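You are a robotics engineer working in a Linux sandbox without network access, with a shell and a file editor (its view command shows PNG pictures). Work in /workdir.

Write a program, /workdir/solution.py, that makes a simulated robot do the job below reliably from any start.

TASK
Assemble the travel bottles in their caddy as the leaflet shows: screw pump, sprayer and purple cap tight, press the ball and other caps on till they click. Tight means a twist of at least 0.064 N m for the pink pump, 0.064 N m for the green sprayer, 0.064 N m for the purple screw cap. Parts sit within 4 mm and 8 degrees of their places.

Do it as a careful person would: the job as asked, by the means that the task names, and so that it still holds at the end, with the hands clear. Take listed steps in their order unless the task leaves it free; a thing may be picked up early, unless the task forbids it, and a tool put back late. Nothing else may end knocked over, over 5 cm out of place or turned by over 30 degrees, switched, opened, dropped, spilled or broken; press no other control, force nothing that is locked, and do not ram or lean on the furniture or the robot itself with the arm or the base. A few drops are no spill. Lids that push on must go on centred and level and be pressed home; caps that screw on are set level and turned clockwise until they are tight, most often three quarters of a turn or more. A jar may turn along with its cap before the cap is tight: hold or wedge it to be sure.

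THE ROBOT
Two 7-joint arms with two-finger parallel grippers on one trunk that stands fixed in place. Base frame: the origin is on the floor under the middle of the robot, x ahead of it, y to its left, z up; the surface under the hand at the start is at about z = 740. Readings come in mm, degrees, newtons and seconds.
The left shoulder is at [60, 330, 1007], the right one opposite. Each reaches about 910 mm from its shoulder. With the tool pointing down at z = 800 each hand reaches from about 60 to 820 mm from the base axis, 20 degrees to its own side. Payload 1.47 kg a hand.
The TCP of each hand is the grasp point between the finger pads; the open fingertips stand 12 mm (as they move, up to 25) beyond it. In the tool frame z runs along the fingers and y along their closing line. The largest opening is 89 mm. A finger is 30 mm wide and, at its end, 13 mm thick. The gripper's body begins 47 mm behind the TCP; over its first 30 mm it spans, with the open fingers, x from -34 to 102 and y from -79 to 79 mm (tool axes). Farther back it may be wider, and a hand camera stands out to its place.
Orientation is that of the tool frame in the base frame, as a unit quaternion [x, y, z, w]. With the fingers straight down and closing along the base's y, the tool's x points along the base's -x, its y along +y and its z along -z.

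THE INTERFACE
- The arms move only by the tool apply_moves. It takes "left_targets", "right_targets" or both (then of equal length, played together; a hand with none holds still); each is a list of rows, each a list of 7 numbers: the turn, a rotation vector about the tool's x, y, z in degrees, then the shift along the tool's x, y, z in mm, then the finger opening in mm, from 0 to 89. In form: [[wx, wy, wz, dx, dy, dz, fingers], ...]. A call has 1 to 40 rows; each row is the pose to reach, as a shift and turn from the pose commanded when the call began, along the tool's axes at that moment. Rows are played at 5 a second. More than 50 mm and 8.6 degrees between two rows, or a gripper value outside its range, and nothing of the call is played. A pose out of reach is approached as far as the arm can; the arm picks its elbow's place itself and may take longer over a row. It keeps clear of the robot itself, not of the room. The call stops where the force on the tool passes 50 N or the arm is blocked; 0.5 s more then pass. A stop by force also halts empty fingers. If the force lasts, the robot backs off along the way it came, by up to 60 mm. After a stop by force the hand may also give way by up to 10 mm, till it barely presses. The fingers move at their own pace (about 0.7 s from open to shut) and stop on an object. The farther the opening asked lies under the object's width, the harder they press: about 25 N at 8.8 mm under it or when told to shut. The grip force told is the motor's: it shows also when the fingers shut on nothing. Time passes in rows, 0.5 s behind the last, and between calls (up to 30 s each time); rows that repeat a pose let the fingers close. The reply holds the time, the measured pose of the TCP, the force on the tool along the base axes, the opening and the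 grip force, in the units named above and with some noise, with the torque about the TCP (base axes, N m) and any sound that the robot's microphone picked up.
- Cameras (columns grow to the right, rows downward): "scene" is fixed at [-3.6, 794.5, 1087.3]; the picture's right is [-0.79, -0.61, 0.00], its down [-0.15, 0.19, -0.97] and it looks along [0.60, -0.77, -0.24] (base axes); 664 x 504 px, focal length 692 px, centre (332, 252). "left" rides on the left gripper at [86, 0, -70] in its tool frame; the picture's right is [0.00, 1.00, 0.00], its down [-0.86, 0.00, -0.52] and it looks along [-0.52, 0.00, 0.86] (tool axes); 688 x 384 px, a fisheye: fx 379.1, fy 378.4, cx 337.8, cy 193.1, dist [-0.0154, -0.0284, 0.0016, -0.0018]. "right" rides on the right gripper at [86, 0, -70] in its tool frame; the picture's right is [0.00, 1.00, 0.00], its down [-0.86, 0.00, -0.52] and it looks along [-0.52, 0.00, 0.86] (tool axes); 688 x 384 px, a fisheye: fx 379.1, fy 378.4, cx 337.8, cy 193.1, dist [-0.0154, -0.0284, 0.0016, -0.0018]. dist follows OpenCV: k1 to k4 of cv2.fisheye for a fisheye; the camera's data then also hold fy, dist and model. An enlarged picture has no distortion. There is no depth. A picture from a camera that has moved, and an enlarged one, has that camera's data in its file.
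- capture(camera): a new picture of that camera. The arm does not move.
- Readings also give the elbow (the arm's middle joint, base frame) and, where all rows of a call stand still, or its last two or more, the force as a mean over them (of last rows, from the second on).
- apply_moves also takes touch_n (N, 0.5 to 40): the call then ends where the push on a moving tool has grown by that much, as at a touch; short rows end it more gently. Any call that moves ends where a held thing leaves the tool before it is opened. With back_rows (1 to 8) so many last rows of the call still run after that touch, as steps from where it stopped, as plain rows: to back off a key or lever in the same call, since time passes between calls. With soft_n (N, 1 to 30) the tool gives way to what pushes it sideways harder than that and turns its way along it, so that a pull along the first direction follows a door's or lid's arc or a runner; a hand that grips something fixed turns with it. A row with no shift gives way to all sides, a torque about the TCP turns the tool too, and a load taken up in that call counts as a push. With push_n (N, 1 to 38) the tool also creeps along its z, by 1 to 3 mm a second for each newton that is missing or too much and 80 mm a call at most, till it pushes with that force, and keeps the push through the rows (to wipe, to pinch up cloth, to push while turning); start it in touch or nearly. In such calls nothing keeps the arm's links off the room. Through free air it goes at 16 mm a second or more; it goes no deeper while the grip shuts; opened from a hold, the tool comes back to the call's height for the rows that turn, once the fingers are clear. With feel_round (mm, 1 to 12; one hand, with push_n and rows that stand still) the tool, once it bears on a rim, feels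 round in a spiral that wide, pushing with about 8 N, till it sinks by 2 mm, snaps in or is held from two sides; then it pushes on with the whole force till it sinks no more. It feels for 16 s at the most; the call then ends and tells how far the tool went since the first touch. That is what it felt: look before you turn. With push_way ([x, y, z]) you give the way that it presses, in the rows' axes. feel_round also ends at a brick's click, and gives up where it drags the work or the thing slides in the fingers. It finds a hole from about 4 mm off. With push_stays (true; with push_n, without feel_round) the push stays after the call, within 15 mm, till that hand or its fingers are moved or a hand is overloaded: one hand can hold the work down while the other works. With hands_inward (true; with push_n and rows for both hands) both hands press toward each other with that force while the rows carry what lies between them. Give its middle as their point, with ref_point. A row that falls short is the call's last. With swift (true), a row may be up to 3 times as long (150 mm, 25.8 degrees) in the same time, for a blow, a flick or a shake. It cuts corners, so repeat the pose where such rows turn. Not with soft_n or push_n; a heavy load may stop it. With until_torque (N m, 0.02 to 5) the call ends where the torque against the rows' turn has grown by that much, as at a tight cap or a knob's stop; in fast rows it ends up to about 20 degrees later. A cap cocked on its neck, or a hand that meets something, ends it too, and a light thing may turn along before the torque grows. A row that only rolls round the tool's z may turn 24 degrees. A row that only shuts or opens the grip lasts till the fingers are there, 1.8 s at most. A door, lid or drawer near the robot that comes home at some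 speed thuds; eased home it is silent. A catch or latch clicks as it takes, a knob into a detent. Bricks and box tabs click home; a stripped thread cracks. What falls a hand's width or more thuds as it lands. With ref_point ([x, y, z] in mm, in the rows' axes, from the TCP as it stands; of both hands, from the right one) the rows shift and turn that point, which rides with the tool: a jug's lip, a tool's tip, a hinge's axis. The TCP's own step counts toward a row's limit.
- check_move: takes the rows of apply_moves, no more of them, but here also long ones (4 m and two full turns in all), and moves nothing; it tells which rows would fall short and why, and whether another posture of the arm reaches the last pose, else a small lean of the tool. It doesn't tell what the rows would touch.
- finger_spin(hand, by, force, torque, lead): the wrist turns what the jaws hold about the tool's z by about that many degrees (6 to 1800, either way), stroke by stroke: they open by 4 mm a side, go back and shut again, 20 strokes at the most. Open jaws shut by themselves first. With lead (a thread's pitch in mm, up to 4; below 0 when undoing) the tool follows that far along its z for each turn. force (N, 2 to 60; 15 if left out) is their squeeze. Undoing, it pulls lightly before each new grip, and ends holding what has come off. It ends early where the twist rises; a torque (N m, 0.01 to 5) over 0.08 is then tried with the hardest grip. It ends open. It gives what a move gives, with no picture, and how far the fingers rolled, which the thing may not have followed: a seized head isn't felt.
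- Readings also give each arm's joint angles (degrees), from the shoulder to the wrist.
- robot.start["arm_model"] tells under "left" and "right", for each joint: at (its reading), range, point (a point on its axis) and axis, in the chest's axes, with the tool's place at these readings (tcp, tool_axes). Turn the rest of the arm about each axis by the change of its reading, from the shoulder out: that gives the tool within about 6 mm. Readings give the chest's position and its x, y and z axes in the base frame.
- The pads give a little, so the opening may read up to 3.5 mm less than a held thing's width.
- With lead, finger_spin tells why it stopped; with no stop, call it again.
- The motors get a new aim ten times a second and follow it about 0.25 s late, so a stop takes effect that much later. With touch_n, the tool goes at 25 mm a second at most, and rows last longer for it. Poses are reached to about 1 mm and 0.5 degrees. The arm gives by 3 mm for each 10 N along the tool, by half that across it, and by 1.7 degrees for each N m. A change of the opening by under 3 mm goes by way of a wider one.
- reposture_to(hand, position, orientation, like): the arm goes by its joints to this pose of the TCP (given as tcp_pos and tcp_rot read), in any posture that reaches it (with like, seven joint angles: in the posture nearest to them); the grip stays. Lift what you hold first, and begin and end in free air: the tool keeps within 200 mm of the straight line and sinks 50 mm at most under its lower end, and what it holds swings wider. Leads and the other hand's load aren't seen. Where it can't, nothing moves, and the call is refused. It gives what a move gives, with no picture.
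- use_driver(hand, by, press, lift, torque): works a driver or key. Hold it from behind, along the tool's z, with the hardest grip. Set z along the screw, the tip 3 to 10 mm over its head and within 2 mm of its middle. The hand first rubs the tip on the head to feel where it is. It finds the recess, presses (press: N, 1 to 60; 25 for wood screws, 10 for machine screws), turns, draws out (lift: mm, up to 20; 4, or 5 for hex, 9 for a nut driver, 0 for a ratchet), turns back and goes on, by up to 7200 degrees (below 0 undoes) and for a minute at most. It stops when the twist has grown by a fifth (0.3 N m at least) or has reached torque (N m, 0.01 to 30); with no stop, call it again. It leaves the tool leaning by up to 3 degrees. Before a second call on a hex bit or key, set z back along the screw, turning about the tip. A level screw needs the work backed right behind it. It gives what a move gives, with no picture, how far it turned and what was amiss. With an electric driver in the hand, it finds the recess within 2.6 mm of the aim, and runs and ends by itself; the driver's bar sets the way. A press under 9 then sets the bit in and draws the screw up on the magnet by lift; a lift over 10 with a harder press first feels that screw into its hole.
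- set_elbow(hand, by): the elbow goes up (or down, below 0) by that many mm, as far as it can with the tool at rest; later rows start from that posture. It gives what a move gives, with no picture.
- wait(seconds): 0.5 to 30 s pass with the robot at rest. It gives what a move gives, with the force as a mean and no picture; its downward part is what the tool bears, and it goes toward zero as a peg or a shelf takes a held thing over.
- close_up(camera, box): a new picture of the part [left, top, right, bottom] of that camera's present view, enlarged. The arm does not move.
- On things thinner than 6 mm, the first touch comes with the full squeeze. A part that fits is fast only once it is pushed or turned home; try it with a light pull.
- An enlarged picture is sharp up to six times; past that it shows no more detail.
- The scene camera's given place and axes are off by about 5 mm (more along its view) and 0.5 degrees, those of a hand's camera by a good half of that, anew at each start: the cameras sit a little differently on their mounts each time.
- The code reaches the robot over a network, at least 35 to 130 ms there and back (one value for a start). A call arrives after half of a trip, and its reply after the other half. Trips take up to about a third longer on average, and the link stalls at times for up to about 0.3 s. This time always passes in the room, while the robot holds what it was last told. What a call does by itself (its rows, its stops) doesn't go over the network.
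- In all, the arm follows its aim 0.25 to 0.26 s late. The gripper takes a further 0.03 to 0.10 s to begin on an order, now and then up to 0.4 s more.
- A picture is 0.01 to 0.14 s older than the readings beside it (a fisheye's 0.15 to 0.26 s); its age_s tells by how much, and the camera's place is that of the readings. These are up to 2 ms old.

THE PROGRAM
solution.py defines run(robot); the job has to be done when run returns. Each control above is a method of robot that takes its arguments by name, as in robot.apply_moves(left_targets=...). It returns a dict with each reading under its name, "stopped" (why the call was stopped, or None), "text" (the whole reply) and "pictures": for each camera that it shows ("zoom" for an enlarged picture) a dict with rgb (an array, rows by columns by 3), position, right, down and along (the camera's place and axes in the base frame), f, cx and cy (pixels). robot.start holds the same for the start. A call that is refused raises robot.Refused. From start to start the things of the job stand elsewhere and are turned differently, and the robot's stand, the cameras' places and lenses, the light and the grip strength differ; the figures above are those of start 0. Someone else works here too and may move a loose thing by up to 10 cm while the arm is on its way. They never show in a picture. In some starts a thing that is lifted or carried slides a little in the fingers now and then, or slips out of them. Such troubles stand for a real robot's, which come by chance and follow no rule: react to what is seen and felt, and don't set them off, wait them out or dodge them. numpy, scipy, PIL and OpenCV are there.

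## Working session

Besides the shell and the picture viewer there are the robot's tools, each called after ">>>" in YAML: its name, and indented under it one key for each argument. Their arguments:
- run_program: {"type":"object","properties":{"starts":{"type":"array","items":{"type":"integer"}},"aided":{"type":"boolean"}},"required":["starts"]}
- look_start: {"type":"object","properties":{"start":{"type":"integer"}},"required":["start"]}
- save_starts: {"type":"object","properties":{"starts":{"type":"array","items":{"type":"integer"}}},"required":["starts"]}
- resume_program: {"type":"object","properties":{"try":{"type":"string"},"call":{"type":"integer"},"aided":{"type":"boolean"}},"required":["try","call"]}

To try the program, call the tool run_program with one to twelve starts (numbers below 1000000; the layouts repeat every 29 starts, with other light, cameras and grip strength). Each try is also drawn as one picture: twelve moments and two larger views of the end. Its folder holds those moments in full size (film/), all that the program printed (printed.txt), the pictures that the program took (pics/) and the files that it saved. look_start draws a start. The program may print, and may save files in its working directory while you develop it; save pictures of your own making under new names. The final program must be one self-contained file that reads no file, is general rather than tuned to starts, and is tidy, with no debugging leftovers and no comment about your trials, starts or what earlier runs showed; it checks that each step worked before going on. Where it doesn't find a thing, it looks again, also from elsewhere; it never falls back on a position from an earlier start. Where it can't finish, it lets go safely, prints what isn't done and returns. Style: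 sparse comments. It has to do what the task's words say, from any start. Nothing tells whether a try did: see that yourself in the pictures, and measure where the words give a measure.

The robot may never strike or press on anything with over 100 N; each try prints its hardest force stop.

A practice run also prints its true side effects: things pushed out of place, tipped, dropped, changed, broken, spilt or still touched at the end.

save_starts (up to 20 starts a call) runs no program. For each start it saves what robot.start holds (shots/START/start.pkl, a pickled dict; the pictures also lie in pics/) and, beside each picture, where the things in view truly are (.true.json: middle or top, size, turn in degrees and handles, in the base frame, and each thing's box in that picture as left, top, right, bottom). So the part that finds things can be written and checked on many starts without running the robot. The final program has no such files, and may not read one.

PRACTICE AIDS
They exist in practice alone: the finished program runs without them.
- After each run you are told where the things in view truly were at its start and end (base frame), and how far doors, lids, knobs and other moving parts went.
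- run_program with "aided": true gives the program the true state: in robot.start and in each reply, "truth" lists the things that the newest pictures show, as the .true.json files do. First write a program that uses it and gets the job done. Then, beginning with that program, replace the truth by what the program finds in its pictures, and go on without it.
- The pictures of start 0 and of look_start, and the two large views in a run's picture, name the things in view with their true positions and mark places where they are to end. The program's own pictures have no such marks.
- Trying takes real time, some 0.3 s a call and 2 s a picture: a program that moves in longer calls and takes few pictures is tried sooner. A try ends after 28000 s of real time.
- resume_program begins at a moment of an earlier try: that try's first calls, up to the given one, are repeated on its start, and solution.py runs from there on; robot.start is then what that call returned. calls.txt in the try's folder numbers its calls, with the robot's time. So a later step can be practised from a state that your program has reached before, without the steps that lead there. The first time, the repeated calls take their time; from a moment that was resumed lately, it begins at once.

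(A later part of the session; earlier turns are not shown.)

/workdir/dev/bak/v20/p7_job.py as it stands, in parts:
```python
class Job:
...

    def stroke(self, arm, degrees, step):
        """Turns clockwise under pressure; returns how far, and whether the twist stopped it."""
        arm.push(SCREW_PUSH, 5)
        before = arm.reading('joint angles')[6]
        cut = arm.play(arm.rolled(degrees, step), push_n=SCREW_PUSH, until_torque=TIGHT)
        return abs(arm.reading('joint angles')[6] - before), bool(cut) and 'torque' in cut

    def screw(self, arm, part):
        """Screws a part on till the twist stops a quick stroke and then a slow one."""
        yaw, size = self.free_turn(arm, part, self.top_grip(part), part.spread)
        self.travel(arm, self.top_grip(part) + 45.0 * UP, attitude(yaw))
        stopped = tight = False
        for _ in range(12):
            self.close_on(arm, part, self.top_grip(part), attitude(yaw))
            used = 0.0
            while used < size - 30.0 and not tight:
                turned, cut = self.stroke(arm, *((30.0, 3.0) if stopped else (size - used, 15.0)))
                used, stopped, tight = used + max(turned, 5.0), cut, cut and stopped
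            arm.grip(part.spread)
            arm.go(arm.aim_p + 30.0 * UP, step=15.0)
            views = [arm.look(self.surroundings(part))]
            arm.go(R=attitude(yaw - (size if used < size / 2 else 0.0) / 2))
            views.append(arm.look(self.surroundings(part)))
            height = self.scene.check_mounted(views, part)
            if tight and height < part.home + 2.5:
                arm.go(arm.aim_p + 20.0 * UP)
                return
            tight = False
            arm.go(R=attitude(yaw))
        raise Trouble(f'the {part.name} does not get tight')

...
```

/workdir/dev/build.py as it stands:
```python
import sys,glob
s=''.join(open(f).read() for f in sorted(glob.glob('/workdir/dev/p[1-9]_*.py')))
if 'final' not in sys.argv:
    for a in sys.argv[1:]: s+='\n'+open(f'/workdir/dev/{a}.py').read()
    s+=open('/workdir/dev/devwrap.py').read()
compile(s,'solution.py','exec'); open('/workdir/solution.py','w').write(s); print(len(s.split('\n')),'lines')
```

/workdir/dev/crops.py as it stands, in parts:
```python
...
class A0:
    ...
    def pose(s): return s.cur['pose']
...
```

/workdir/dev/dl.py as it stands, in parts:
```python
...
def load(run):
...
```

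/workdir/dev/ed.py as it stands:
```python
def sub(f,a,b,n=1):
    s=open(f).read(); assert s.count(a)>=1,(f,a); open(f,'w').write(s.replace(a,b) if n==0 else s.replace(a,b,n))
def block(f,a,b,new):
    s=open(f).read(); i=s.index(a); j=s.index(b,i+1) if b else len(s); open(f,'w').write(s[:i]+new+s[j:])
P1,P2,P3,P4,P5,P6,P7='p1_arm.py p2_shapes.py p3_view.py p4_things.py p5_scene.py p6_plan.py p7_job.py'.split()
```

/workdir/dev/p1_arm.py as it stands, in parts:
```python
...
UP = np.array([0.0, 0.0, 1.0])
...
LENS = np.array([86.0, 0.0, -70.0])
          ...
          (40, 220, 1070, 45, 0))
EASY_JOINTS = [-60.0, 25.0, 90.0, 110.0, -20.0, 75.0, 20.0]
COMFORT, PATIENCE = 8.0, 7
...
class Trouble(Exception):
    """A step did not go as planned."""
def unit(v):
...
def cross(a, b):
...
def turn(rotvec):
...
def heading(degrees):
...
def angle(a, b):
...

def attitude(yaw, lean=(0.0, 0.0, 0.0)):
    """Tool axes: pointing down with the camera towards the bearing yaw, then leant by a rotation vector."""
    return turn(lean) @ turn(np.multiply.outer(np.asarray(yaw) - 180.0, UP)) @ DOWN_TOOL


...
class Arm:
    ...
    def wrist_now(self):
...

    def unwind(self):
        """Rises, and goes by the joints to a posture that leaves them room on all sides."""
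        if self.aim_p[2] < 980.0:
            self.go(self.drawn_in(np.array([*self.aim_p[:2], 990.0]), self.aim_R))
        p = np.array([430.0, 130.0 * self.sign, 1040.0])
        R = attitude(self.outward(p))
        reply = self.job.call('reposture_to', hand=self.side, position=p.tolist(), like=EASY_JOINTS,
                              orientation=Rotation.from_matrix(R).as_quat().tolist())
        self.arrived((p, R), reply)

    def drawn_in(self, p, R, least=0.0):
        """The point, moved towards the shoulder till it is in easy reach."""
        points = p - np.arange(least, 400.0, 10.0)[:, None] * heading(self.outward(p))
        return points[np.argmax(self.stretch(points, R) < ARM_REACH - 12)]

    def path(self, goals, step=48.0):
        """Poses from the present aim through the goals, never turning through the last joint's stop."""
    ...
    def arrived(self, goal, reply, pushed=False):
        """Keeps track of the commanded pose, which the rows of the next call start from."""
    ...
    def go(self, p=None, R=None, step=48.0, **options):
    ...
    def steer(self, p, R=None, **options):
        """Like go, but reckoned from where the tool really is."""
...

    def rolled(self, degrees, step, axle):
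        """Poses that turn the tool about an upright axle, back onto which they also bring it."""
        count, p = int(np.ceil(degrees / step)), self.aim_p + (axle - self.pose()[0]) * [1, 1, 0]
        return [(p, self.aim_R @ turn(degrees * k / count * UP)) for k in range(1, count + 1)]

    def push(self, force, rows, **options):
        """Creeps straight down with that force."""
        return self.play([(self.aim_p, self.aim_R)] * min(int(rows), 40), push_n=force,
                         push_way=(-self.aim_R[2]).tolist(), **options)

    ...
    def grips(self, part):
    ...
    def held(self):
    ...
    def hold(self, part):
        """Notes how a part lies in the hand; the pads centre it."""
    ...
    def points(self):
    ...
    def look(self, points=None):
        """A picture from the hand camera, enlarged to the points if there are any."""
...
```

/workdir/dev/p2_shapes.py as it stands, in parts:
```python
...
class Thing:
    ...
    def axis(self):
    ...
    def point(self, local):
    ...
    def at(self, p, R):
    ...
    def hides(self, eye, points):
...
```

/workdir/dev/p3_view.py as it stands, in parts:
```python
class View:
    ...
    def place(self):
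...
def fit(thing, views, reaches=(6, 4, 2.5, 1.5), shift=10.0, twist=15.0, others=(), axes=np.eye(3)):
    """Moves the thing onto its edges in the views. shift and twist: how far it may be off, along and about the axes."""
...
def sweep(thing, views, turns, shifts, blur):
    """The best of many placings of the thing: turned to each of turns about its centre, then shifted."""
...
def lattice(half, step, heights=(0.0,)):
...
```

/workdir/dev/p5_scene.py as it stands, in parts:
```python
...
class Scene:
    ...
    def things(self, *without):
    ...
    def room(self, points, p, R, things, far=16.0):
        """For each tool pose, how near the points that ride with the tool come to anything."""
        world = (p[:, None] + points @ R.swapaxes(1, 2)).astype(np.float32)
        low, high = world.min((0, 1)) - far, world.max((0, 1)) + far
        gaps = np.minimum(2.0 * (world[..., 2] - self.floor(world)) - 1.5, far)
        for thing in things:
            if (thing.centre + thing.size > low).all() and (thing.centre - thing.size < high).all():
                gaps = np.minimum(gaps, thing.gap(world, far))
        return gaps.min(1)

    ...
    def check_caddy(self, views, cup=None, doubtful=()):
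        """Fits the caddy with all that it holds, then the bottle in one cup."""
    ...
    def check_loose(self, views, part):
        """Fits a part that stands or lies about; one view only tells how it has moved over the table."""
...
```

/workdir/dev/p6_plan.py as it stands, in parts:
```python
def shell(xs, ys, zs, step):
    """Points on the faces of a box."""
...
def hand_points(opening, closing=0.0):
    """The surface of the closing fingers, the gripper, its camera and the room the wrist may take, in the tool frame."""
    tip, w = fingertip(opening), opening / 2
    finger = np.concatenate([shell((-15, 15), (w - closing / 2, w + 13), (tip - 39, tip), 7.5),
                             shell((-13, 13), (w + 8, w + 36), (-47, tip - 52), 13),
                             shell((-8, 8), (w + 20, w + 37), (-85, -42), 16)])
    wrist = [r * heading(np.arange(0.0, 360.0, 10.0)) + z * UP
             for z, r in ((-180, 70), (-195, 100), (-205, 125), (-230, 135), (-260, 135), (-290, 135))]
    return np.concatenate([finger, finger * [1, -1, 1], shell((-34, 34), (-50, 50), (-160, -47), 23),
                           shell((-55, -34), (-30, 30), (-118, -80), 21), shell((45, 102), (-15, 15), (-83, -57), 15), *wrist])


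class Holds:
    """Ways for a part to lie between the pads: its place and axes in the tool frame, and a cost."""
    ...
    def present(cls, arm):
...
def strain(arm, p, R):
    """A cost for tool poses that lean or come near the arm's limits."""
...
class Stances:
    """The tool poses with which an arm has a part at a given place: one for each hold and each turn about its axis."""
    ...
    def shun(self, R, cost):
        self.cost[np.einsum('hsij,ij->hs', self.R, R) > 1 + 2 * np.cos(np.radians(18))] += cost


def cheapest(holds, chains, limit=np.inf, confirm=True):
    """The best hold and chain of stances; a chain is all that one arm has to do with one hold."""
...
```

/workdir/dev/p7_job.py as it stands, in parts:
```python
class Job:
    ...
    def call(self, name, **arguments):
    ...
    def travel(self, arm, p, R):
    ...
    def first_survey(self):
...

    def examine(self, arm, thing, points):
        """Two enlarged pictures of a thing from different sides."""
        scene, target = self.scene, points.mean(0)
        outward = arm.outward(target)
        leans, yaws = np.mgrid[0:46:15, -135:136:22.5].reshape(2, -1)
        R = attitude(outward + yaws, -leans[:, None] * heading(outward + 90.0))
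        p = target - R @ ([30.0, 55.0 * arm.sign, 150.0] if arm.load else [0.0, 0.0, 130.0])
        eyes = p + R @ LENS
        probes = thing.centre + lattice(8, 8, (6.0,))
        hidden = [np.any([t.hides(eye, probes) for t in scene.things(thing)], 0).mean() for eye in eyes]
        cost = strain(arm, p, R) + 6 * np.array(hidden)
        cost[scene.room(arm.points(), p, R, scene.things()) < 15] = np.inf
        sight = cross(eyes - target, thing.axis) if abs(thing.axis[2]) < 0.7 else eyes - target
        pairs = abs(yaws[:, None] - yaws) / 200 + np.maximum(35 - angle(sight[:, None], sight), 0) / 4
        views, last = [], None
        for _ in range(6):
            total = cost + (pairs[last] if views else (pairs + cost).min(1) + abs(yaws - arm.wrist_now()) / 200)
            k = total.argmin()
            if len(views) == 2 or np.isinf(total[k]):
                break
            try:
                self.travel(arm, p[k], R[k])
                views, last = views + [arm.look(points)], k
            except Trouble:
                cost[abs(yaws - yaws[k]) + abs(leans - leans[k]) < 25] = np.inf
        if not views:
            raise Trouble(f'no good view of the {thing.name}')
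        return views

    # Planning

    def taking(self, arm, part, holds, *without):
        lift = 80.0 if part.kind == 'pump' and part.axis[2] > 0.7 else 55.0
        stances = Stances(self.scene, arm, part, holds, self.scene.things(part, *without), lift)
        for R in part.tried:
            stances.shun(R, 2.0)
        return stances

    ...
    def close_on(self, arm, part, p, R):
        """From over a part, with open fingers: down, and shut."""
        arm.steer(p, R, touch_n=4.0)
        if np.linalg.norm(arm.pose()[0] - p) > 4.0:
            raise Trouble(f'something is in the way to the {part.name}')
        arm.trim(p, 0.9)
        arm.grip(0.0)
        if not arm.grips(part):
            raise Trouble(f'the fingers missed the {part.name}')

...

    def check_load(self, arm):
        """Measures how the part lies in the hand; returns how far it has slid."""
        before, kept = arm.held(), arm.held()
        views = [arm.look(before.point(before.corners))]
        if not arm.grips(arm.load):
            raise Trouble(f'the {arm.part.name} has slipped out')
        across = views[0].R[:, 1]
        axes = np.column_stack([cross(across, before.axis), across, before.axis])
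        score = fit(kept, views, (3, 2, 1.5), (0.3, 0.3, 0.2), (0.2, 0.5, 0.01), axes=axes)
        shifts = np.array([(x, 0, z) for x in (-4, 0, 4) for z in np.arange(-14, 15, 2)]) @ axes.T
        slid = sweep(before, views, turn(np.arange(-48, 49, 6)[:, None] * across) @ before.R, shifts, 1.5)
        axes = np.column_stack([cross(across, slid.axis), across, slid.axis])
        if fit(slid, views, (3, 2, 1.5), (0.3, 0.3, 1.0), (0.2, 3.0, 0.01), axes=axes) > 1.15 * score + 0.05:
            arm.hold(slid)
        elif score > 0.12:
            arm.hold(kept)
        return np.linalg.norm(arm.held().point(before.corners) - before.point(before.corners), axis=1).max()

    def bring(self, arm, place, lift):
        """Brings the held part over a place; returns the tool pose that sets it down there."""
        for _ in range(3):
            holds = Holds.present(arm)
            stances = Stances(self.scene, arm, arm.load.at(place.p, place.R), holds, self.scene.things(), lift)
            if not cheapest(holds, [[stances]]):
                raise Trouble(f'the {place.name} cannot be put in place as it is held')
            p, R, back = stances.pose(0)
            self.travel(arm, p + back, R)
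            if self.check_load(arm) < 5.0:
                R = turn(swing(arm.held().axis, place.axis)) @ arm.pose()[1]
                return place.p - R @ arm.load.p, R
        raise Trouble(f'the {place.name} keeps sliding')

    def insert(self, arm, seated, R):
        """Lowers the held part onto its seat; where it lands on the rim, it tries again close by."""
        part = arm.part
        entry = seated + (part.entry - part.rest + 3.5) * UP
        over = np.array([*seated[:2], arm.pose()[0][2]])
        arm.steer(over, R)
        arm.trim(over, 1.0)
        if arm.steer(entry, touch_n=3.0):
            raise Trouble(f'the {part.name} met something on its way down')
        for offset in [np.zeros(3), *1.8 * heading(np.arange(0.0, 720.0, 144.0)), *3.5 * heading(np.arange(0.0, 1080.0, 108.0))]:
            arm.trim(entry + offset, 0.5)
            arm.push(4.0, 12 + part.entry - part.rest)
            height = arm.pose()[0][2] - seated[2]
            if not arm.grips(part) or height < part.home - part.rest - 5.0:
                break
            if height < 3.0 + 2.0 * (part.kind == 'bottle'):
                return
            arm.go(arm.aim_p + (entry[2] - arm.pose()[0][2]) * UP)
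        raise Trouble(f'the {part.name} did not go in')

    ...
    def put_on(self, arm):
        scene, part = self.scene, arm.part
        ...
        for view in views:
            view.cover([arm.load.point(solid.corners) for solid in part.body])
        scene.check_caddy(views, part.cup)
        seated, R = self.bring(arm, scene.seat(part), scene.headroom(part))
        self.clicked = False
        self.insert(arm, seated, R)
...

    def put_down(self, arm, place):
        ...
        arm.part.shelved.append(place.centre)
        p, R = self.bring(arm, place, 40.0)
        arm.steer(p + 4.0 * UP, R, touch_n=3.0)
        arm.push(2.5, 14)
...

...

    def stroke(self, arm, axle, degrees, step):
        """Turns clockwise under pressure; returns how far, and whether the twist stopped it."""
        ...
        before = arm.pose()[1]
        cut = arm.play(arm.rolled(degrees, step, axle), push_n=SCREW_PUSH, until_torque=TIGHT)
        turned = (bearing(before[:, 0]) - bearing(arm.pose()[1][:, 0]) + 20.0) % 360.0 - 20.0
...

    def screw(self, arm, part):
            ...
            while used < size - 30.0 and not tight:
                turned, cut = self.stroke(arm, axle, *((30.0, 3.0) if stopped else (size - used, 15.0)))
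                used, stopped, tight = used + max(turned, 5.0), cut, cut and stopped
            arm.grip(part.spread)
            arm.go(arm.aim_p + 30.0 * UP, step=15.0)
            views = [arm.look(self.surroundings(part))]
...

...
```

```bash
cd /workdir/dev; cat > e.py <<'E'
from ed import *
block(P1,"    def unwind(self):","    def drawn_in(",'''    def unwind(self):
        """Rises, and goes by the joints to a posture that leaves them room on all sides."""
        if self.aim_p[2] < 980.0:
            self.go(self.drawn_in(np.array([*self.aim_p[:2], 990.0]), self.aim_R))
        p = np.array([430.0, 130.0 * self.sign, 1040.0])
        R = attitude(self.outward(p))
        for _ in range(2):
            try:
                reply = self.job.call('reposture_to', hand=self.side, position=p.tolist(), like=EASY_JOINTS,
                                      orientation=Rotation.from_matrix(R).as_quat().tolist())
                self.arrived((p, R), reply)
                return
            except self.robot.Refused:
                self.go(p, R)

''')
sub(P1,"EASY_JOINTS = [-60.0, 25.0, 90.0, 110.0, -20.0, 75.0, 20.0]","EASY_JOINTS = [-80.0, 25.0, 120.0, 115.0, -20.0, 80.0, 20.0]")
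block(P1,"    def rolled(","    def push(",'''    def rolled(self, degrees, step):
        count = int(np.ceil(degrees / step))
        return [(self.aim_p, self.aim_R @ turn(degrees * k / count * UP)) for k in range(1, count + 1)]

''')
sub(P7,"def stroke(self, arm, axle, degrees","def stroke(self, arm, degrees")
sub(P7,"arm.rolled(degrees, step, axle)","arm.rolled(degrees, step)")
sub(P7,"self.stroke(arm, axle, *","self.stroke(arm, *")
sub(P7,"cut, cut and stopped\n","cut, cut and stopped\n            arm.steer(np.array([*axle[:2], arm.pose()[0][2] + 1.0]))\n")
# finger wedge
block(P6,"    finger = np.concatenate([shell((-15, 15)","    wrist = [",'''    wedge = shell((-15, 15), (0, 1), (0, 54), 7.5)
    wedge = np.concatenate([wedge, (wedge * [1, 0.5, 1])[(wedge[:, 1] > 0) & ((abs(wedge[:, 0]) == 15) | (wedge[:, 2] == 0))]])
    x, share, depth = wedge.T
    wedge = np.column_stack([x, w - closing / 2 + share * (13.0 + closing / 2 + 0.41 * depth), tip - depth])
    finger = np.concatenate([wedge, shell((-15, 15), (w + 8, w + 35), (tip - 70, tip - 54), 15),
                             shell((-8, 8), (w + 20, w + 36), (-85, -42), 16)])
''')
block(P7,"    def examine(","    # Planning",'''    def examine(self, arm, thing, points):
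        """Two enlarged pictures of a thing from different sides; of a lying cap, one of each end."""
        scene, target = self.scene, points.mean(0)
        outward = arm.outward(target)
        leans = [np.zeros(3), *np.concatenate([lean * heading(outward + np.arange(0.0, 360.0, 45.0)) for lean in (15, 30, 45)])]
        yaws, leans = np.tile(np.arange(-135, 136, 22.5), len(leans)), np.repeat(leans, 13, 0)
        R = attitude(outward + yaws, leans)
        p = target - R @ ([30.0, 55.0 * arm.sign, 150.0] if arm.load else [0.0, 0.0, 130.0])
        rays = unit(p + R @ LENS - target)
        cost = strain(arm, p, R)
        free = np.flatnonzero(np.isfinite(cost))
        cost[free[scene.room(arm.points(), p[free], R[free], scene.things()) < 15]] = np.inf
        probes = thing.centre + lattice(8, 8, (6.0,))
        for k in np.flatnonzero(np.isfinite(cost)):
            cost[k] += 6 * np.any([t.hides(p[k] + R[k] @ LENS, probes) for t in scene.things(thing)], 0).mean()
        lying, facing = abs(thing.axis[2]) < 0.7, rays @ thing.axis
        sight = cross(rays, thing.axis) if lying else rays
        pairs = abs(yaws[:, None] - yaws) / 200 + np.maximum(35 - angle(sight[:, None], sight), 0) / 4
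        if lying and getattr(thing, 'kind', '') == 'cap':
            cost += 8.0 * np.maximum(0.78 - abs(facing), 0)
            pairs = np.where(facing[:, None] * facing < 0, 0.0, 3.0 + pairs)
        views, last = [], None
        for _ in range(6):
            total = cost + (pairs[last] if views else (pairs + cost).min(1) + abs(yaws - arm.wrist_now()) / 200)
            k = total.argmin()
            if len(views) == 2 or np.isinf(total[k]):
                break
            try:
                self.travel(arm, p[k], R[k])
                views, last = views + [arm.look(points)], k
            except Trouble:
                cost[alike(R, R[k], 25.0)] = np.inf
        if not views:
            raise Trouble(f'no good view of the {thing.name}')
        return views

''')
sub(P6,"np.einsum('hsij,ij->hs', self.R, R) > 1 + 2 * np.cos(np.radians(18))","alike(self.R, R, 18.0)")
sub(P1,"def attitude(",'''def alike(axes, R, degrees):
    return np.einsum('...ij,ij->...', axes, R) > 1 + 2 * np.cos(np.radians(degrees))


def attitude(''')
sub(P6,"    free = ","    free = ",1) if 0 else None
sub(P5,'''        world = (p[:, None] + points''','''        if not len(p):
            return np.zeros(0)
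        world = (p[:, None] + points''')
block(P7,"    def check_load(","    def insert(",'''    def check_load(self, arm):
        """Measures how the part lies in the hand; a large shift is taken to be a slide along the fingers."""
        before, kept, slid = arm.held(), arm.held(), arm.held()
        views = [arm.look(before.point(before.corners))]
        if not arm.grips(arm.load):
            raise Trouble(f'the {arm.part.name} has slipped out')
        axes = views[0].R
        score = fit(kept, views, (2, 1.5, 1), 0.3, (0.2, 0.5, 0.2), axes=axes)
        slid.p = sweep(before, views, [before.R], np.arange(-4.0, 16.0)[:, None] * axes[:, 2], 1.5).p
        if fit(slid, views, (3, 2, 1.5), (0.2, 0.3, 1.0), (0.2, 2.0, 0.2), axes=axes) > max(1.3 * score, 0.4):
            arm.hold(slid)
        elif score > 0.3:
            arm.hold(kept)

    def bring(self, arm, place, lift):
        """Brings the held part over a place; returns the tool pose that sets it down there."""
        holds = Holds.present(arm)
        stances = Stances(self.scene, arm, arm.load.at(place.p, place.R), holds, self.scene.things(), lift)
        if not cheapest(holds, [[stances]]):
            raise Trouble(f'the {place.name} cannot be put in place as it is held')
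        p, R, back = stances.pose(0)
        self.travel(arm, p + back, R)
        return p, R

''')
sub(P7,"        scene.check_caddy(views, part.cup)\n        seated","        scene.check_caddy(views, part.cup)\n        self.check_load(arm)\n        seated")
sub(P7,"        p, R = self.bring(arm, place, 40.0)\n","        self.check_load(arm)\n        p, R = self.bring(arm, place, 40.0)\n")
sub(P7,"        arm.steer(p, R, touch_n=4.0)\n        if np.linalg.norm(arm.pose()[0] - p) > 4.0:","        if arm.steer(p, R, touch_n=4.0) and np.linalg.norm(arm.pose()[0] - p) > 2.0:")
E
python3 e.py; cat > x_caps.py <<'E'

def _w(self):
    import pickle
    self.first_survey(); out=[]
    for part in self.scene.parts:
        if part.kind=='cap' and abs(part.axis[2])<0.5:
            for arm in self.arms:
                try:
                    views=self.examine(arm,part,part.point(part.corners)); self.scene.check_loose(views,part)
                    out.append(dict(name=part.name,p=part.p,R=part.R,views=[v.n for v in views]))
                except Trouble as e: print(e)
    pickle.dump(out,open('caps.pkl','wb'))
Job.work = _w
Job.leave = lambda self: None
E
python3 build.py x_caps; cat crops.py | head -20
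```

```text
1875 lines
exec(open('/workdir/dev/ex.py').read())
import show
class A0:
    def __init__(s,side,m): s.side=side; s.mount,s.cast=m; s.cur=None
    def pose(s): return s.cur['pose']
    def reading(s,n): return s.cur['width']
def load_run(r):
    m=show.meta(show.rundir(r)); arms={s:A0(s,m['mounts'][s]) for s in('left','right')}; V=[]
    for d in m['views']:
        a=arms[d['side']]; a.cur=d; pic=dict(d['pic']); pic['rgb']=cv2.imread(d['file'])[...,::-1].copy(); v=View(a,pic); v.n=d['n']; v.truth=d['truth']; V.append(v)
    sc=Scene()
    for t in [sc.board,sc.leaflet,sc.basket,sc.shirt,sc.rack,sc.caddy,*sc.parts]:
        if t.name in m['things']: t.p,t.R=m['things'][t.name]
    return sc,V
if __name__=='__main__':
    ims=[]
    for a in sys.argv[1:]:
        r,name=a.split(':'); sc,V=load_run(r); name=name.replace('_',' '); c=np.array(truth(int(r.split('start')[-1]))[TN.get(name,name)]['centre'])
        vs=sorted([v for v in V[2:] if v.clear(c[None])[0]],key=lambda v:v.pixel_size(c))[:4]
        for v in vs: ims.append(draw(v,[t for t in sc.things() if t.name in(name,'leaflet','shirt','basket')],3,crop=(c,90),size=340))
```

>>> run_program:
  starts: [150,152,155,160,170,171,172,173]

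```text
start 150: the program ran to its end; ended at 80 s after 49 calls; force stops 0; side effects: none; picture: runs/022_start150/film.png
truly, at the start (base frame, mm): white bottle caddy middle [466.0, -82.0, 762.0], turned -92.0 degrees; pink travel bottle middle [599.0, 13.0, 786.0], turned -96.0 degrees; green travel bottle middle [412.0, 165.0, 786.0], turned 141.0 degrees; purple travel bottle middle [376.0, -158.0, 786.0], turned 163.0 degrees; pink pump middle [537.0, -257.0, 761.0], turned -176.0 degrees; pink bottle cap middle [310.0, -52.0, 754.0], turned 91.0 degrees; green sprayer middle [402.0, -69.0, 761.0], turned 131.0 degrees; green bottle cap middle [617.0, -61.0, 761.0], turned 11.0 degrees; white roller ball middle [578.0, -172.0, 769.0], turned -92.0 degrees; purple screw cap middle [405.0, -381.0, 752.0], turned 177.0 degrees; wooden pump rack middle [576.0, -247.0, 780.0], turned -92.0 degrees; folded lilac t-shirt middle [519.0, -584.0, 769.0], turned -89.0 degrees; folded lilac t-shirt middle [536.0, -579.0, 749.0], turned -91.0 degrees; blue felt board middle [496.0, -84.0, 744.0], turned -92.0 degrees; lilac t-shirt middle [597.0, 398.0, 788.0]; white washing basket middle [575.0, 390.0, 785.0], turned -180.0 degrees
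truly, at the end (base frame, mm): white bottle caddy middle [466.0, -82.0, 762.0], turned -92.0 degrees; pink travel bottle middle [599.0, 13.0, 786.0], turned -96.0 degrees; green travel bottle middle [412.0, 165.0, 786.0], turned 141.0 degrees; purple travel bottle middle [376.0, -158.0, 786.0], turned 163.0 degrees; pink pump middle [537.0, -257.0, 761.0], turned -176.0 degrees; pink bottle cap middle [310.0, -52.0, 754.0], turned 91.0 degrees; green sprayer middle [402.0, -69.0, 761.0], turned 131.0 degrees; green bottle cap middle [617.0, -61.0, 761.0], turned 11.0 degrees; white roller ball middle [578.0, -172.0, 769.0], turned -92.0 degrees; purple screw cap middle [405.0, -381.0, 752.0], turned 177.0 degrees; wooden pump rack middle [576.0, -247.0, 780.0], turned -92.0 degrees; blue felt board middle [496.0, -84.0, 744.0], turned -92.0 degrees; folded lilac t-shirt middle [519.0, -584.0, 769.0], turned -89.0 degrees; folded lilac t-shirt middle [536.0, -579.0, 749.0], turned -91.0 degrees; travel bottle leaflet middle [804.0, -125.0, 873.0], turned -82.0 degrees
Not done: pink bottle, green bottle, purple bottle, pink pump, green sprayer, roller ball, purple screw cap, green cap, pink cap.
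finished 0 calls 49 sim 79.7 cpu 25

start 152: the program ran to its end; ended at 95 s after 51 calls; force stops 0; side effects: none; picture: runs/022_start152/film.png
truly, at the start (base frame, mm): white bottle caddy middle [492.0, -46.0, 762.0], turned -112.0 degrees; pink travel bottle middle [401.0, 208.0, 786.0], turned 91.0 degrees; green travel bottle middle [672.0, 154.0, 786.0], turned -65.0 degrees; purple travel bottle middle [561.0, 220.0, 786.0], turned 92.0 degrees; pink pump middle [708.0, 77.0, 757.0], turned -178.0 degrees; pink bottle cap middle [361.0, -88.0, 753.0], turned -98.0 degrees; green sprayer middle [756.0, -229.0, 758.0], turned 7.0 degrees; green bottle cap middle [479.0, -224.0, 761.0], turned -38.0 degrees; white roller ball middle [620.0, -125.0, 769.0], turned -90.0 degrees; purple screw cap middle [709.0, -259.0, 755.0], turned 84.0 degrees; wooden pump rack middle [620.0, -200.0, 780.0], turned -90.0 degrees; blue felt board middle [535.0, -40.0, 744.0], turned -90.0 degrees; white washing basket middle [625.0, 440.0, 785.0], turned -180.0 degrees; lilac t-shirt middle [647.0, 448.0, 788.0]; travel bottle leaflet middle [849.0, 70.0, 873.0], turned -89.0 degrees; folded lilac t-shirt middle [569.0, -534.0, 769.0], turned -89.0 degrees
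truly, at the end (base frame, mm): white bottle caddy middle [492.0, -46.0, 762.0], turned -112.0 degrees; pink travel bottle middle [401.0, 208.0, 786.0], turned 91.0 degrees; green travel bottle middle [672.0, 154.0, 786.0], turned -65.0 degrees; purple travel bottle middle [561.0, 220.0, 786.0], turned 92.0 degrees; pink pump middle [708.0, 77.0, 757.0], turned -178.0 degrees; pink bottle cap middle [361.0, -88.0, 753.0], turned -98.0 degrees; green sprayer middle [756.0, -229.0, 758.0], turned 7.0 degrees; green bottle cap middle [479.0, -224.0, 761.0], turned -38.0 degrees; white roller ball middle [620.0, -125.0, 769.0], turned -90.0 degrees; purple screw cap middle [709.0, -259.0, 755.0], turned 84.0 degrees; blue felt board middle [535.0, -40.0, 744.0], turned -90.0 degrees; wooden pump rack middle [620.0, -200.0, 780.0], turned -90.0 degrees
Not done: pink bottle, green bottle, purple bottle, pink pump, green sprayer, roller ball, purple screw cap, green cap, pink cap.
finished 0 calls 51 sim 94.4 cpu 27

start 155: the program ran to its end; ended at 80 s after 49 calls; force stops 0; side effects: none; picture: runs/022_start155/film.png
truly, at the start (base frame, mm): white bottle caddy middle [433.0, 300.0, 762.0], turned -64.0 degrees; pink travel bottle middle [247.0, 213.0, 786.0], turned -128.0 degrees; green travel bottle middle [247.0, 6.0, 786.0], turned -143.0 degrees; purple travel bottle middle [555.0, 19.0, 778.0], turned -76.0 degrees; pink pump middle [530.0, 226.0, 757.0], turned -43.0 degrees; pink bottle cap middle [382.0, -155.0, 762.0], turned -70.0 degrees; green sprayer middle [530.0, -104.0, 761.0], turned 82.0 degrees; green bottle cap middle [218.0, -130.0, 753.0], turned -94.0 degrees; white roller ball middle [470.0, -25.0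, 769.0], turned -90.0 degrees; purple screw cap middle [260.0, -205.0, 763.0], turned -171.0 degrees; wooden pump rack middle [470.0, -100.0, 780.0], turned -90.0 degrees; lilac t-shirt middle [497.0, 548.0, 788.0]; white washing basket middle [475.0, 540.0, 785.0], turned -180.0 degrees; blue felt board middle [385.0, 60.0, 744.0], turned -90.0 degrees; travel bottle leaflet middle [697.0, 89.0, 873.0], turned -87.0 degrees
truly, at the end (base frame, mm): white bottle caddy middle [433.0, 300.0, 762.0], turned -64.0 degrees; pink travel bottle middle [247.0, 213.0, 786.0], turned -128.0 degrees; green travel bottle middle [247.0, 6.0, 786.0], turned -143.0 degrees; purple travel bottle middle [555.0, 19.0, 778.0], turned -76.0 degrees; pink pump middle [530.0, 226.0, 757.0], turned -43.0 degrees; pink bottle cap middle [382.0, -155.0, 762.0], turned -70.0 degrees; green sprayer middle [530.0, -104.0, 761.0], turned 82.0 degrees; green bottle cap middle [218.0, -130.0, 753.0], turned -94.0 degrees; white roller ball middle [470.0, -25.0, 769.0], turned -90.0 degrees; purple screw cap middle [260.0, -205.0, 763.0], turned -171.0 degrees; blue felt board middle [385.0, 60.0, 744.0], turned -90.0 degrees; wooden pump rack middle [470.0, -100.0, 780.0], turned -90.0 degrees; lilac t-shirt middle [497.0, 548.0, 788.0]; white washing basket middle [475.0, 540.0, 785.0], turned -180.0 degrees; folded lilac t-shirt middle [419.0, -434.0, 769.0], turned -89.0 degrees; folded lilac t-shirt middle [436.0, -429.0, 749.0], turned -91.0 degrees
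Not done: pink bottle, green bottle, purple bottle, pink pump, green sprayer, roller ball, purple screw cap, green cap, pink cap.
finished 0 calls 49 sim 80.1 cpu 27

start 160: the program ran to its end; ended at 88 s after 49 calls; force stops 0; side effects: none; picture: runs/022_start160/film.png
truly, at the start (base frame, mm): white bottle caddy middle [569.0, 141.0, 762.0], turned 75.0 degrees; pink travel bottle middle [356.0, -64.0, 786.0], turned 162.0 degrees; green travel bottle middle [349.0, 97.0, 786.0], turned -97.0 degrees; purple travel bottle middle [482.0, 159.0, 786.0], turned 112.0 degrees; pink pump middle [309.0, -280.0, 765.0], turned -121.0 degrees; pink bottle cap middle [620.0, -296.0, 752.0], turned -90.0 degrees; green sprayer middle [516.0, -413.0, 758.0], turned 119.0 degrees; green bottle cap middle [479.0, -281.0, 761.0], turned 172.0 degrees; white roller ball middle [541.0, -166.0, 769.0], turned -93.0 degrees; purple screw cap middle [502.0, -19.0, 763.0], turned 48.0 degrees; wooden pump rack middle [538.0, -241.0, 780.0], turned -93.0 degrees; folded lilac t-shirt middle [469.0, -584.0, 769.0], turned -89.0 degrees; blue felt board middle [460.0, -77.0, 744.0], turned -93.0 degrees; folded lilac t-shirt middle [486.0, -579.0, 749.0], turned -91.0 degrees
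truly, at the end (base frame, mm): white bottle caddy middle [569.0, 141.0, 762.0], turned 75.0 degrees; pink travel bottle middle [356.0, -64.0, 786.0], turned 162.0 degrees; green travel bottle middle [349.0, 97.0, 786.0], turned -97.0 degrees; purple travel bottle middle [482.0, 159.0, 786.0], turned 112.0 degrees; pink pump middle [309.0, -280.0, 765.0], turned -121.0 degrees; pink bottle cap middle [620.0, -296.0, 752.0], turned -90.0 degrees; green sprayer middle [516.0, -413.0, 758.0], turned 119.0 degrees; green bottle cap middle [479.0, -281.0, 761.0], turned 172.0 degrees; white roller ball middle [541.0, -166.0, 769.0], turned -93.0 degrees; purple screw cap middle [502.0, -19.0, 763.0], turned 48.0 degrees; wooden pump rack middle [538.0, -241.0, 780.0], turned -93.0 degrees; folded lilac t-shirt middle [486.0, -579.0, 749.0], turned -91.0 degrees; folded lilac t-shirt middle [469.0, -584.0, 769.0], turned -89.0 degrees; blue felt board middle [460.0, -77.0, 744.0], turned -93.0 degrees; travel bottle leaflet middle [775.0, -123.0, 873.0], turned -86.0 degrees; lilac t-shirt middle [548.0, 398.0, 788.0]
Not done: pink bottle, green bottle, purple bottle, pink pump, green sprayer, roller ball, purple screw cap, green cap, pink cap.
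finished 0 calls 49 sim 87.4 cpu 26

start 170: the program ran to its end; ended at 85 s after 50 calls; force stops 0; side effects: none; picture: runs/022_start170/film.png
truly, at the start (base frame, mm): white bottle caddy middle [656.0, 20.0, 762.0], turned 175.0 degrees; pink travel bottle middle [473.0, 237.0, 786.0], turned -129.0 degrees; green travel bottle middle [582.0, 174.0, 786.0], turned -142.0 degrees; purple travel bottle middle [639.0, 242.0, 786.0], turned -53.0 degrees; pink pump middle [591.0, 95.0, 762.0], turned -174.0 degrees; pink bottle cap middle [496.0, -305.0, 762.0], turned -107.0 degrees; green sprayer middle [637.0, -227.0, 767.0], turned 95.0 degrees; green bottle cap middle [424.0, -261.0, 753.0], turned -97.0 degrees; white roller ball middle [680.0, -122.0, 769.0], turned -90.0 degrees; purple screw cap middle [761.0, -61.0, 752.0], turned 85.0 degrees; wooden pump rack middle [680.0, -198.0, 780.0], turned -90.0 degrees; blue felt board middle [595.0, -37.0, 744.0], turned -90.0 degrees; folded lilac t-shirt middle [619.0, -534.0, 769.0], turned -89.0 degrees; folded lilac t-shirt middle [636.0, -529.0, 749.0], turned -91.0 degrees
truly, at the end (base frame, mm): white bottle caddy middle [656.0, 20.0, 762.0], turned 175.0 degrees; pink travel bottle middle [473.0, 237.0, 786.0], turned -129.0 degrees; green travel bottle middle [582.0, 174.0, 786.0], turned -142.0 degrees; purple travel bottle middle [639.0, 242.0, 786.0], turned -53.0 degrees; pink pump middle [591.0, 95.0, 762.0], turned -174.0 degrees; pink bottle cap middle [496.0, -305.0, 762.0], turned -107.0 degrees; green sprayer middle [637.0, -227.0, 767.0], turned 95.0 degrees; green bottle cap middle [424.0, -261.0, 753.0], turned -97.0 degrees; white roller ball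 middle [680.0, -122.0, 769.0], turned -90.0 degrees; purple screw cap middle [761.0, -61.0, 752.0], turned 85.0 degrees; blue felt board middle [595.0, -37.0, 744.0], turned -90.0 degrees; wooden pump rack middle [680.0, -198.0, 780.0], turned -90.0 degrees; travel bottle leaflet middle [913.0, -9.0, 873.0], turned -100.0 degrees
Not done: pink bottle, green bottle, purple bottle, pink pump, green sprayer, roller ball, purple screw cap, green cap, pink cap.
finished 0 calls 50 sim 85.4 cpu 26

start 171: the program ran to its end; ended at 84 s after 49 calls; force stops 0; side effects: none; picture: runs/022_start171/film.png
truly, at the start (base frame, mm): white bottle caddy middle [513.0, 257.0, 762.0], turned -171.0 degrees; pink travel bottle middle [453.0, 171.0, 786.0], turned -75.0 degrees; green travel bottle middle [640.0, 164.0, 786.0], turned 52.0 degrees; purple travel bottle middle [447.0, -42.0, 786.0], turned 156.0 degrees; pink pump middle [549.0, -19.0, 761.0], turned 165.0 degrees; pink bottle cap middle [546.0, -91.0, 762.0], turned 75.0 degrees; green sprayer middle [540.0, -141.0, 761.0], turned 21.0 degrees; green bottle cap middle [579.0, 99.0, 761.0], turned -25.0 degrees; white roller ball middle [629.0, 18.0, 769.0], turned -92.0 degrees; purple screw cap middle [379.0, -42.0, 753.0], turned 82.0 degrees; wooden pump rack middle [626.0, -58.0, 780.0], turned -92.0 degrees; blue felt board middle [546.0, 105.0, 744.0], turned -92.0 degrees; folded lilac t-shirt middle [569.0, -384.0, 769.0], turned -89.0 degrees; folded lilac t-shirt middle [586.0, -379.0, 749.0], turned -91.0 degrees
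truly, at the end (base frame, mm): white bottle caddy middle [513.0, 257.0, 762.0], turned -171.0 degrees; pink travel bottle middle [453.0, 171.0, 786.0], turned -75.0 degrees; green travel bottle middle [640.0, 164.0, 786.0], turned 52.0 degrees; purple travel bottle middle [447.0, -42.0, 786.0], turned 156.0 degrees; pink pump middle [549.0, -19.0, 761.0], turned 165.0 degrees; pink bottle cap middle [546.0, -91.0, 762.0], turned 75.0 degrees; green sprayer middle [540.0, -141.0, 761.0], turned 21.0 degrees; green bottle cap middle [579.0, 99.0, 761.0], turned -25.0 degrees; white roller ball middle [629.0, 18.0, 769.0], turned -92.0 degrees; purple screw cap middle [379.0, -42.0, 753.0], turned 82.0 degrees; blue felt board middle [546.0, 105.0, 744.0], turned -92.0 degrees; wooden pump rack middle [626.0, -58.0, 780.0], turned -92.0 degrees; white washing basket middle [625.0, 590.0, 785.0], turned 180.0 degrees; lilac t-shirt middle [648.0, 598.0, 788.0]; folded lilac t-shirt middle [569.0, -384.0, 769.0], turned -89.0 degrees; folded lilac t-shirt middle [586.0, -379.0, 749.0], turned -91.0 degrees
Not done: pink bottle, green bottle, purple bottle, pink pump, green sprayer, roller ball, purple screw cap, green cap, pink cap.
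finished 0 calls 49 sim 83.3 cpu 24

start 172: the program ran to its end; ended at 82 s after 49 calls; force stops 0; side effects: none; picture: runs/022_start172/film.png
truly, at the start (base frame, mm): white bottle caddy middle [344.0, 134.0, 762.0], turned -18.0 degrees; pink travel bottle middle [507.0, 151.0, 786.0], turned 79.0 degrees; green travel bottle middle [456.0, 314.0, 786.0], turned 142.0 degrees; purple travel bottle middle [419.0, 245.0, 786.0], turned 147.0 degrees; pink pump middle [390.0, -93.0, 761.0], turned -125.0 degrees; pink bottle cap middle [268.0, 52.0, 762.0], turned 95.0 degrees; green sprayer middle [524.0, -230.0, 758.0], turned 83.0 degrees; green bottle cap middle [561.0, 110.0, 753.0], turned -95.0 degrees; white roller ball middle [476.0, -19.0, 769.0], turned -93.0 degrees; purple screw cap middle [304.0, -16.0, 763.0], turned -166.0 degrees; wooden pump rack middle [473.0, -94.0, 780.0], turned -93.0 degrees; blue felt board middle [396.0, 71.0, 744.0], turned -93.0 degrees; travel bottle leaflet middle [721.0, -19.0, 873.0], turned -85.0 degrees; folded lilac t-shirt middle [419.0, -434.0, 769.0], turned -89.0 degrees; folded lilac t-shirt middle [436.0, -429.0, 749.0], turned -91.0 degrees; lilac t-shirt middle [497.0, 548.0, 788.0]
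truly, at the end (base frame, mm): white bottle caddy middle [344.0, 134.0, 762.0], turned -18.0 degrees; pink travel bottle middle [507.0, 151.0, 786.0], turned 79.0 degrees; green travel bottle middle [456.0, 314.0, 786.0], turned 142.0 degrees; purple travel bottle middle [419.0, 245.0, 786.0], turned 147.0 degrees; pink pump middle [390.0, -93.0, 761.0], turned -125.0 degrees; pink bottle cap middle [268.0, 52.0, 762.0], turned 95.0 degrees; green sprayer middle [524.0, -230.0, 758.0], turned 83.0 degrees; green bottle cap middle [561.0, 110.0, 753.0], turned -95.0 degrees; white roller ball middle [476.0, -19.0, 769.0], turned -93.0 degrees; purple screw cap middle [304.0, -16.0, 763.0], turned -166.0 degrees; blue felt board middle [396.0, 71.0, 744.0], turned -93.0 degrees; wooden pump rack middle [473.0, -94.0, 780.0], turned -93.0 degrees; travel bottle leaflet middle [721.0, -19.0, 873.0], turned -85.0 degrees; lilac t-shirt middle [497.0, 548.0, 788.0]; white washing basket middle [475.0, 540.0, 785.0], turned -180.0 degrees
Not done: pink bottle, green bottle, purple bottle, pink pump, green sprayer, roller ball, purple screw cap, green cap, pink cap.
finished 0 calls 49 sim 82.0 cpu 28

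start 173: the program ran to its end; ended at 121 s after 71 calls; force stops 0; side effects: none; picture: runs/022_start173/film.png
truly, at the start (base frame, mm): white bottle caddy middle [489.0, 80.0, 762.0], turned -51.0 degrees; pink travel bottle middle [543.0, 219.0, 786.0], turned -161.0 degrees; green travel bottle middle [579.0, 368.0, 778.0], turned -120.0 degrees; purple travel bottle middle [559.0, 283.0, 786.0], turned -162.0 degrees; pink pump middle [710.0, 148.0, 761.0], turned -47.0 degrees; pink bottle cap middle [530.0, -57.0, 762.0], turned -90.0 degrees; green sprayer middle [654.0, 103.0, 761.0], turned 75.0 degrees; green bottle cap middle [681.0, -253.0, 753.0], turned 174.0 degrees; white roller ball middle [670.0, -25.0, 769.0], turned -90.0 degrees; purple screw cap middle [424.0, -39.0, 752.0], turned 87.0 degrees; blue felt board middle [585.0, 60.0, 744.0], turned -90.0 degrees; wooden pump rack middle [670.0, -101.0, 780.0], turned -90.0 degrees
truly, at the end (base frame, mm): white bottle caddy middle [489.0, 80.0, 762.0], turned -51.0 degrees; pink travel bottle middle [543.0, 219.0, 786.0], turned -161.0 degrees; green travel bottle middle [579.0, 368.0, 778.0], turned -120.0 degrees; purple travel bottle middle [559.0, 283.0, 786.0], turned -162.0 degrees; pink pump middle [710.0, 148.0, 761.0], turned -47.0 degrees; pink bottle cap middle [530.0, -57.0, 762.0], turned -90.0 degrees; green sprayer middle [654.0, 103.0, 761.0], turned 75.0 degrees; green bottle cap middle [681.0, -253.0, 753.0], turned 174.0 degrees; white roller ball middle [670.0, -25.0, 769.0], turned -90.0 degrees; purple screw cap middle [424.0, -39.0, 752.0], turned 87.0 degrees; folded lilac t-shirt middle [619.0, -434.0, 769.0], turned -89.0 degrees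; folded lilac t-shirt middle [636.0, -429.0, 749.0], turned -91.0 degrees; wooden pump rack middle [670.0, -101.0, 780.0], turned -90.0 degrees; blue felt board middle [585.0, 60.0, 744.0], turned -90.0 degrees; cactus middle [1005.0, -580.0, 820.0], turned 90.0 degrees; pink gift box right side middle [707.0, -88.0, 511.0], turned to -0.0 degrees (shut 90.0, open 0.0)
truly, parts that move: pink gift box right side turns from 90 (shut) to 0 (open) degrees: -0 at the start, -0 to -0 on the way, -0 at the end
Not done: pink bottle, green bottle, purple bottle, pink pump, green sprayer, roller ball, purple screw cap, green cap, pink cap.
finished 0 calls 71 sim 121.1 cpu 24
```

```bash
cd /workdir/dev; ls; wc -l p*.py; cat build.py; cat ed.py; cat lg.sh; ls ../runs | tail -30
```

```text
__pycache__
bak
build.py
cat.py
collect.py
cover.py
crops.py
devwrap.py
dl.py
e.py
ed.py
errs.py
ex.py
fake.py
fk.py
lg.sh
lib0.py
m_left_0.png
m_left_16.png
m_left_24.png
m_left_8.png
m_right_0.png
m_right_16.png
m_right_24.png
m_right_8.png
m_scene_0.png
m_scene_12.png
m_scene_18.png
m_scene_24.png
m_scene_6.png
mont.py
p1_arm.py
p2_shapes.py
p3_view.py
p4_things.py
p5_scene.py
p6_plan.py
p7_job.py
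pa.sh
pa0.txt
pa1.txt
plan_all.py
rect.py
refind.py
show.py
t1.py
t2.py
t3.py
t4.py
t5.py
t6.py
t7.py
t8.py
t9.py
t_cal.py
t_col.py
t_col2.py
topmap.py
truth.py
v.png
v1.png
x_caps.py
x_survey.py
  287 p1_arm.py
  126 p2_shapes.py
  218 p3_view.py
  108 p4_things.py
  303 p5_scene.py
  133 p6_plan.py
  589 p7_job.py
   58 plan_all.py
 1822 total
import sys,glob
s=''.join(open(f).read() for f in sorted(glob.glob('/workdir/dev/p[1-9]_*.py')))
if 'final' not in sys.argv:
    for a in sys.argv[1:]: s+='\n'+open(f'/workdir/dev/{a}.py').read()
    s+=open('/workdir/dev/devwrap.py').read()
compile(s,'solution.py','exec'); open('/workdir/solution.py','w').write(s); print(len(s.split('\n')),'lines')
def sub(f,a,b,n=1):
    s=open(f).read(); assert s.count(a)>=1,(f,a); open(f,'w').write(s.replace(a,b) if n==0 else s.replace(a,b,n))
def block(f,a,b,new):
    s=open(f).read(); i=s.index(a); j=s.index(b,i+1) if b else len(s); open(f,'w').write(s[:i]+new+s[j:])
P1,P2,P3,P4,P5,P6,P7='p1_arm.py p2_shapes.py p3_view.py p4_things.py p5_scene.py p6_plan.py p7_job.py'.split()
# lg.sh RUN FROM TO [width]: log between calls
awk -v a=$2 -v b=$3 '{ if (match($0,/#[0-9]+ /)) n=substr($0,RSTART+1,RLENGTH-2)+0; if (n>=a && n<=b) print }' $(ls -d /workdir/runs/*_start$1 | tail -1)/log.txt | sed -e 's/^ *//' -e 's/  */ /g' -e 's/the force on the tool changed by as much as was asked; the commanded pose is now the pose measured/touch/' | cut -c1-${4:-200}
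019_start106
019_start112
019_start89
019_start90
019_start92
019_start93
019_start94
019_start96
019_start99
020_start116
020_start117
020_start120
020_start123
020_start126
020_start129
020_start138
020_start142
021_start116
021_start117
021_start120
021_start126
021_start129
022_start150
022_start152
022_start155
022_start160
022_start170
022_start171
022_start172
022_start173
```

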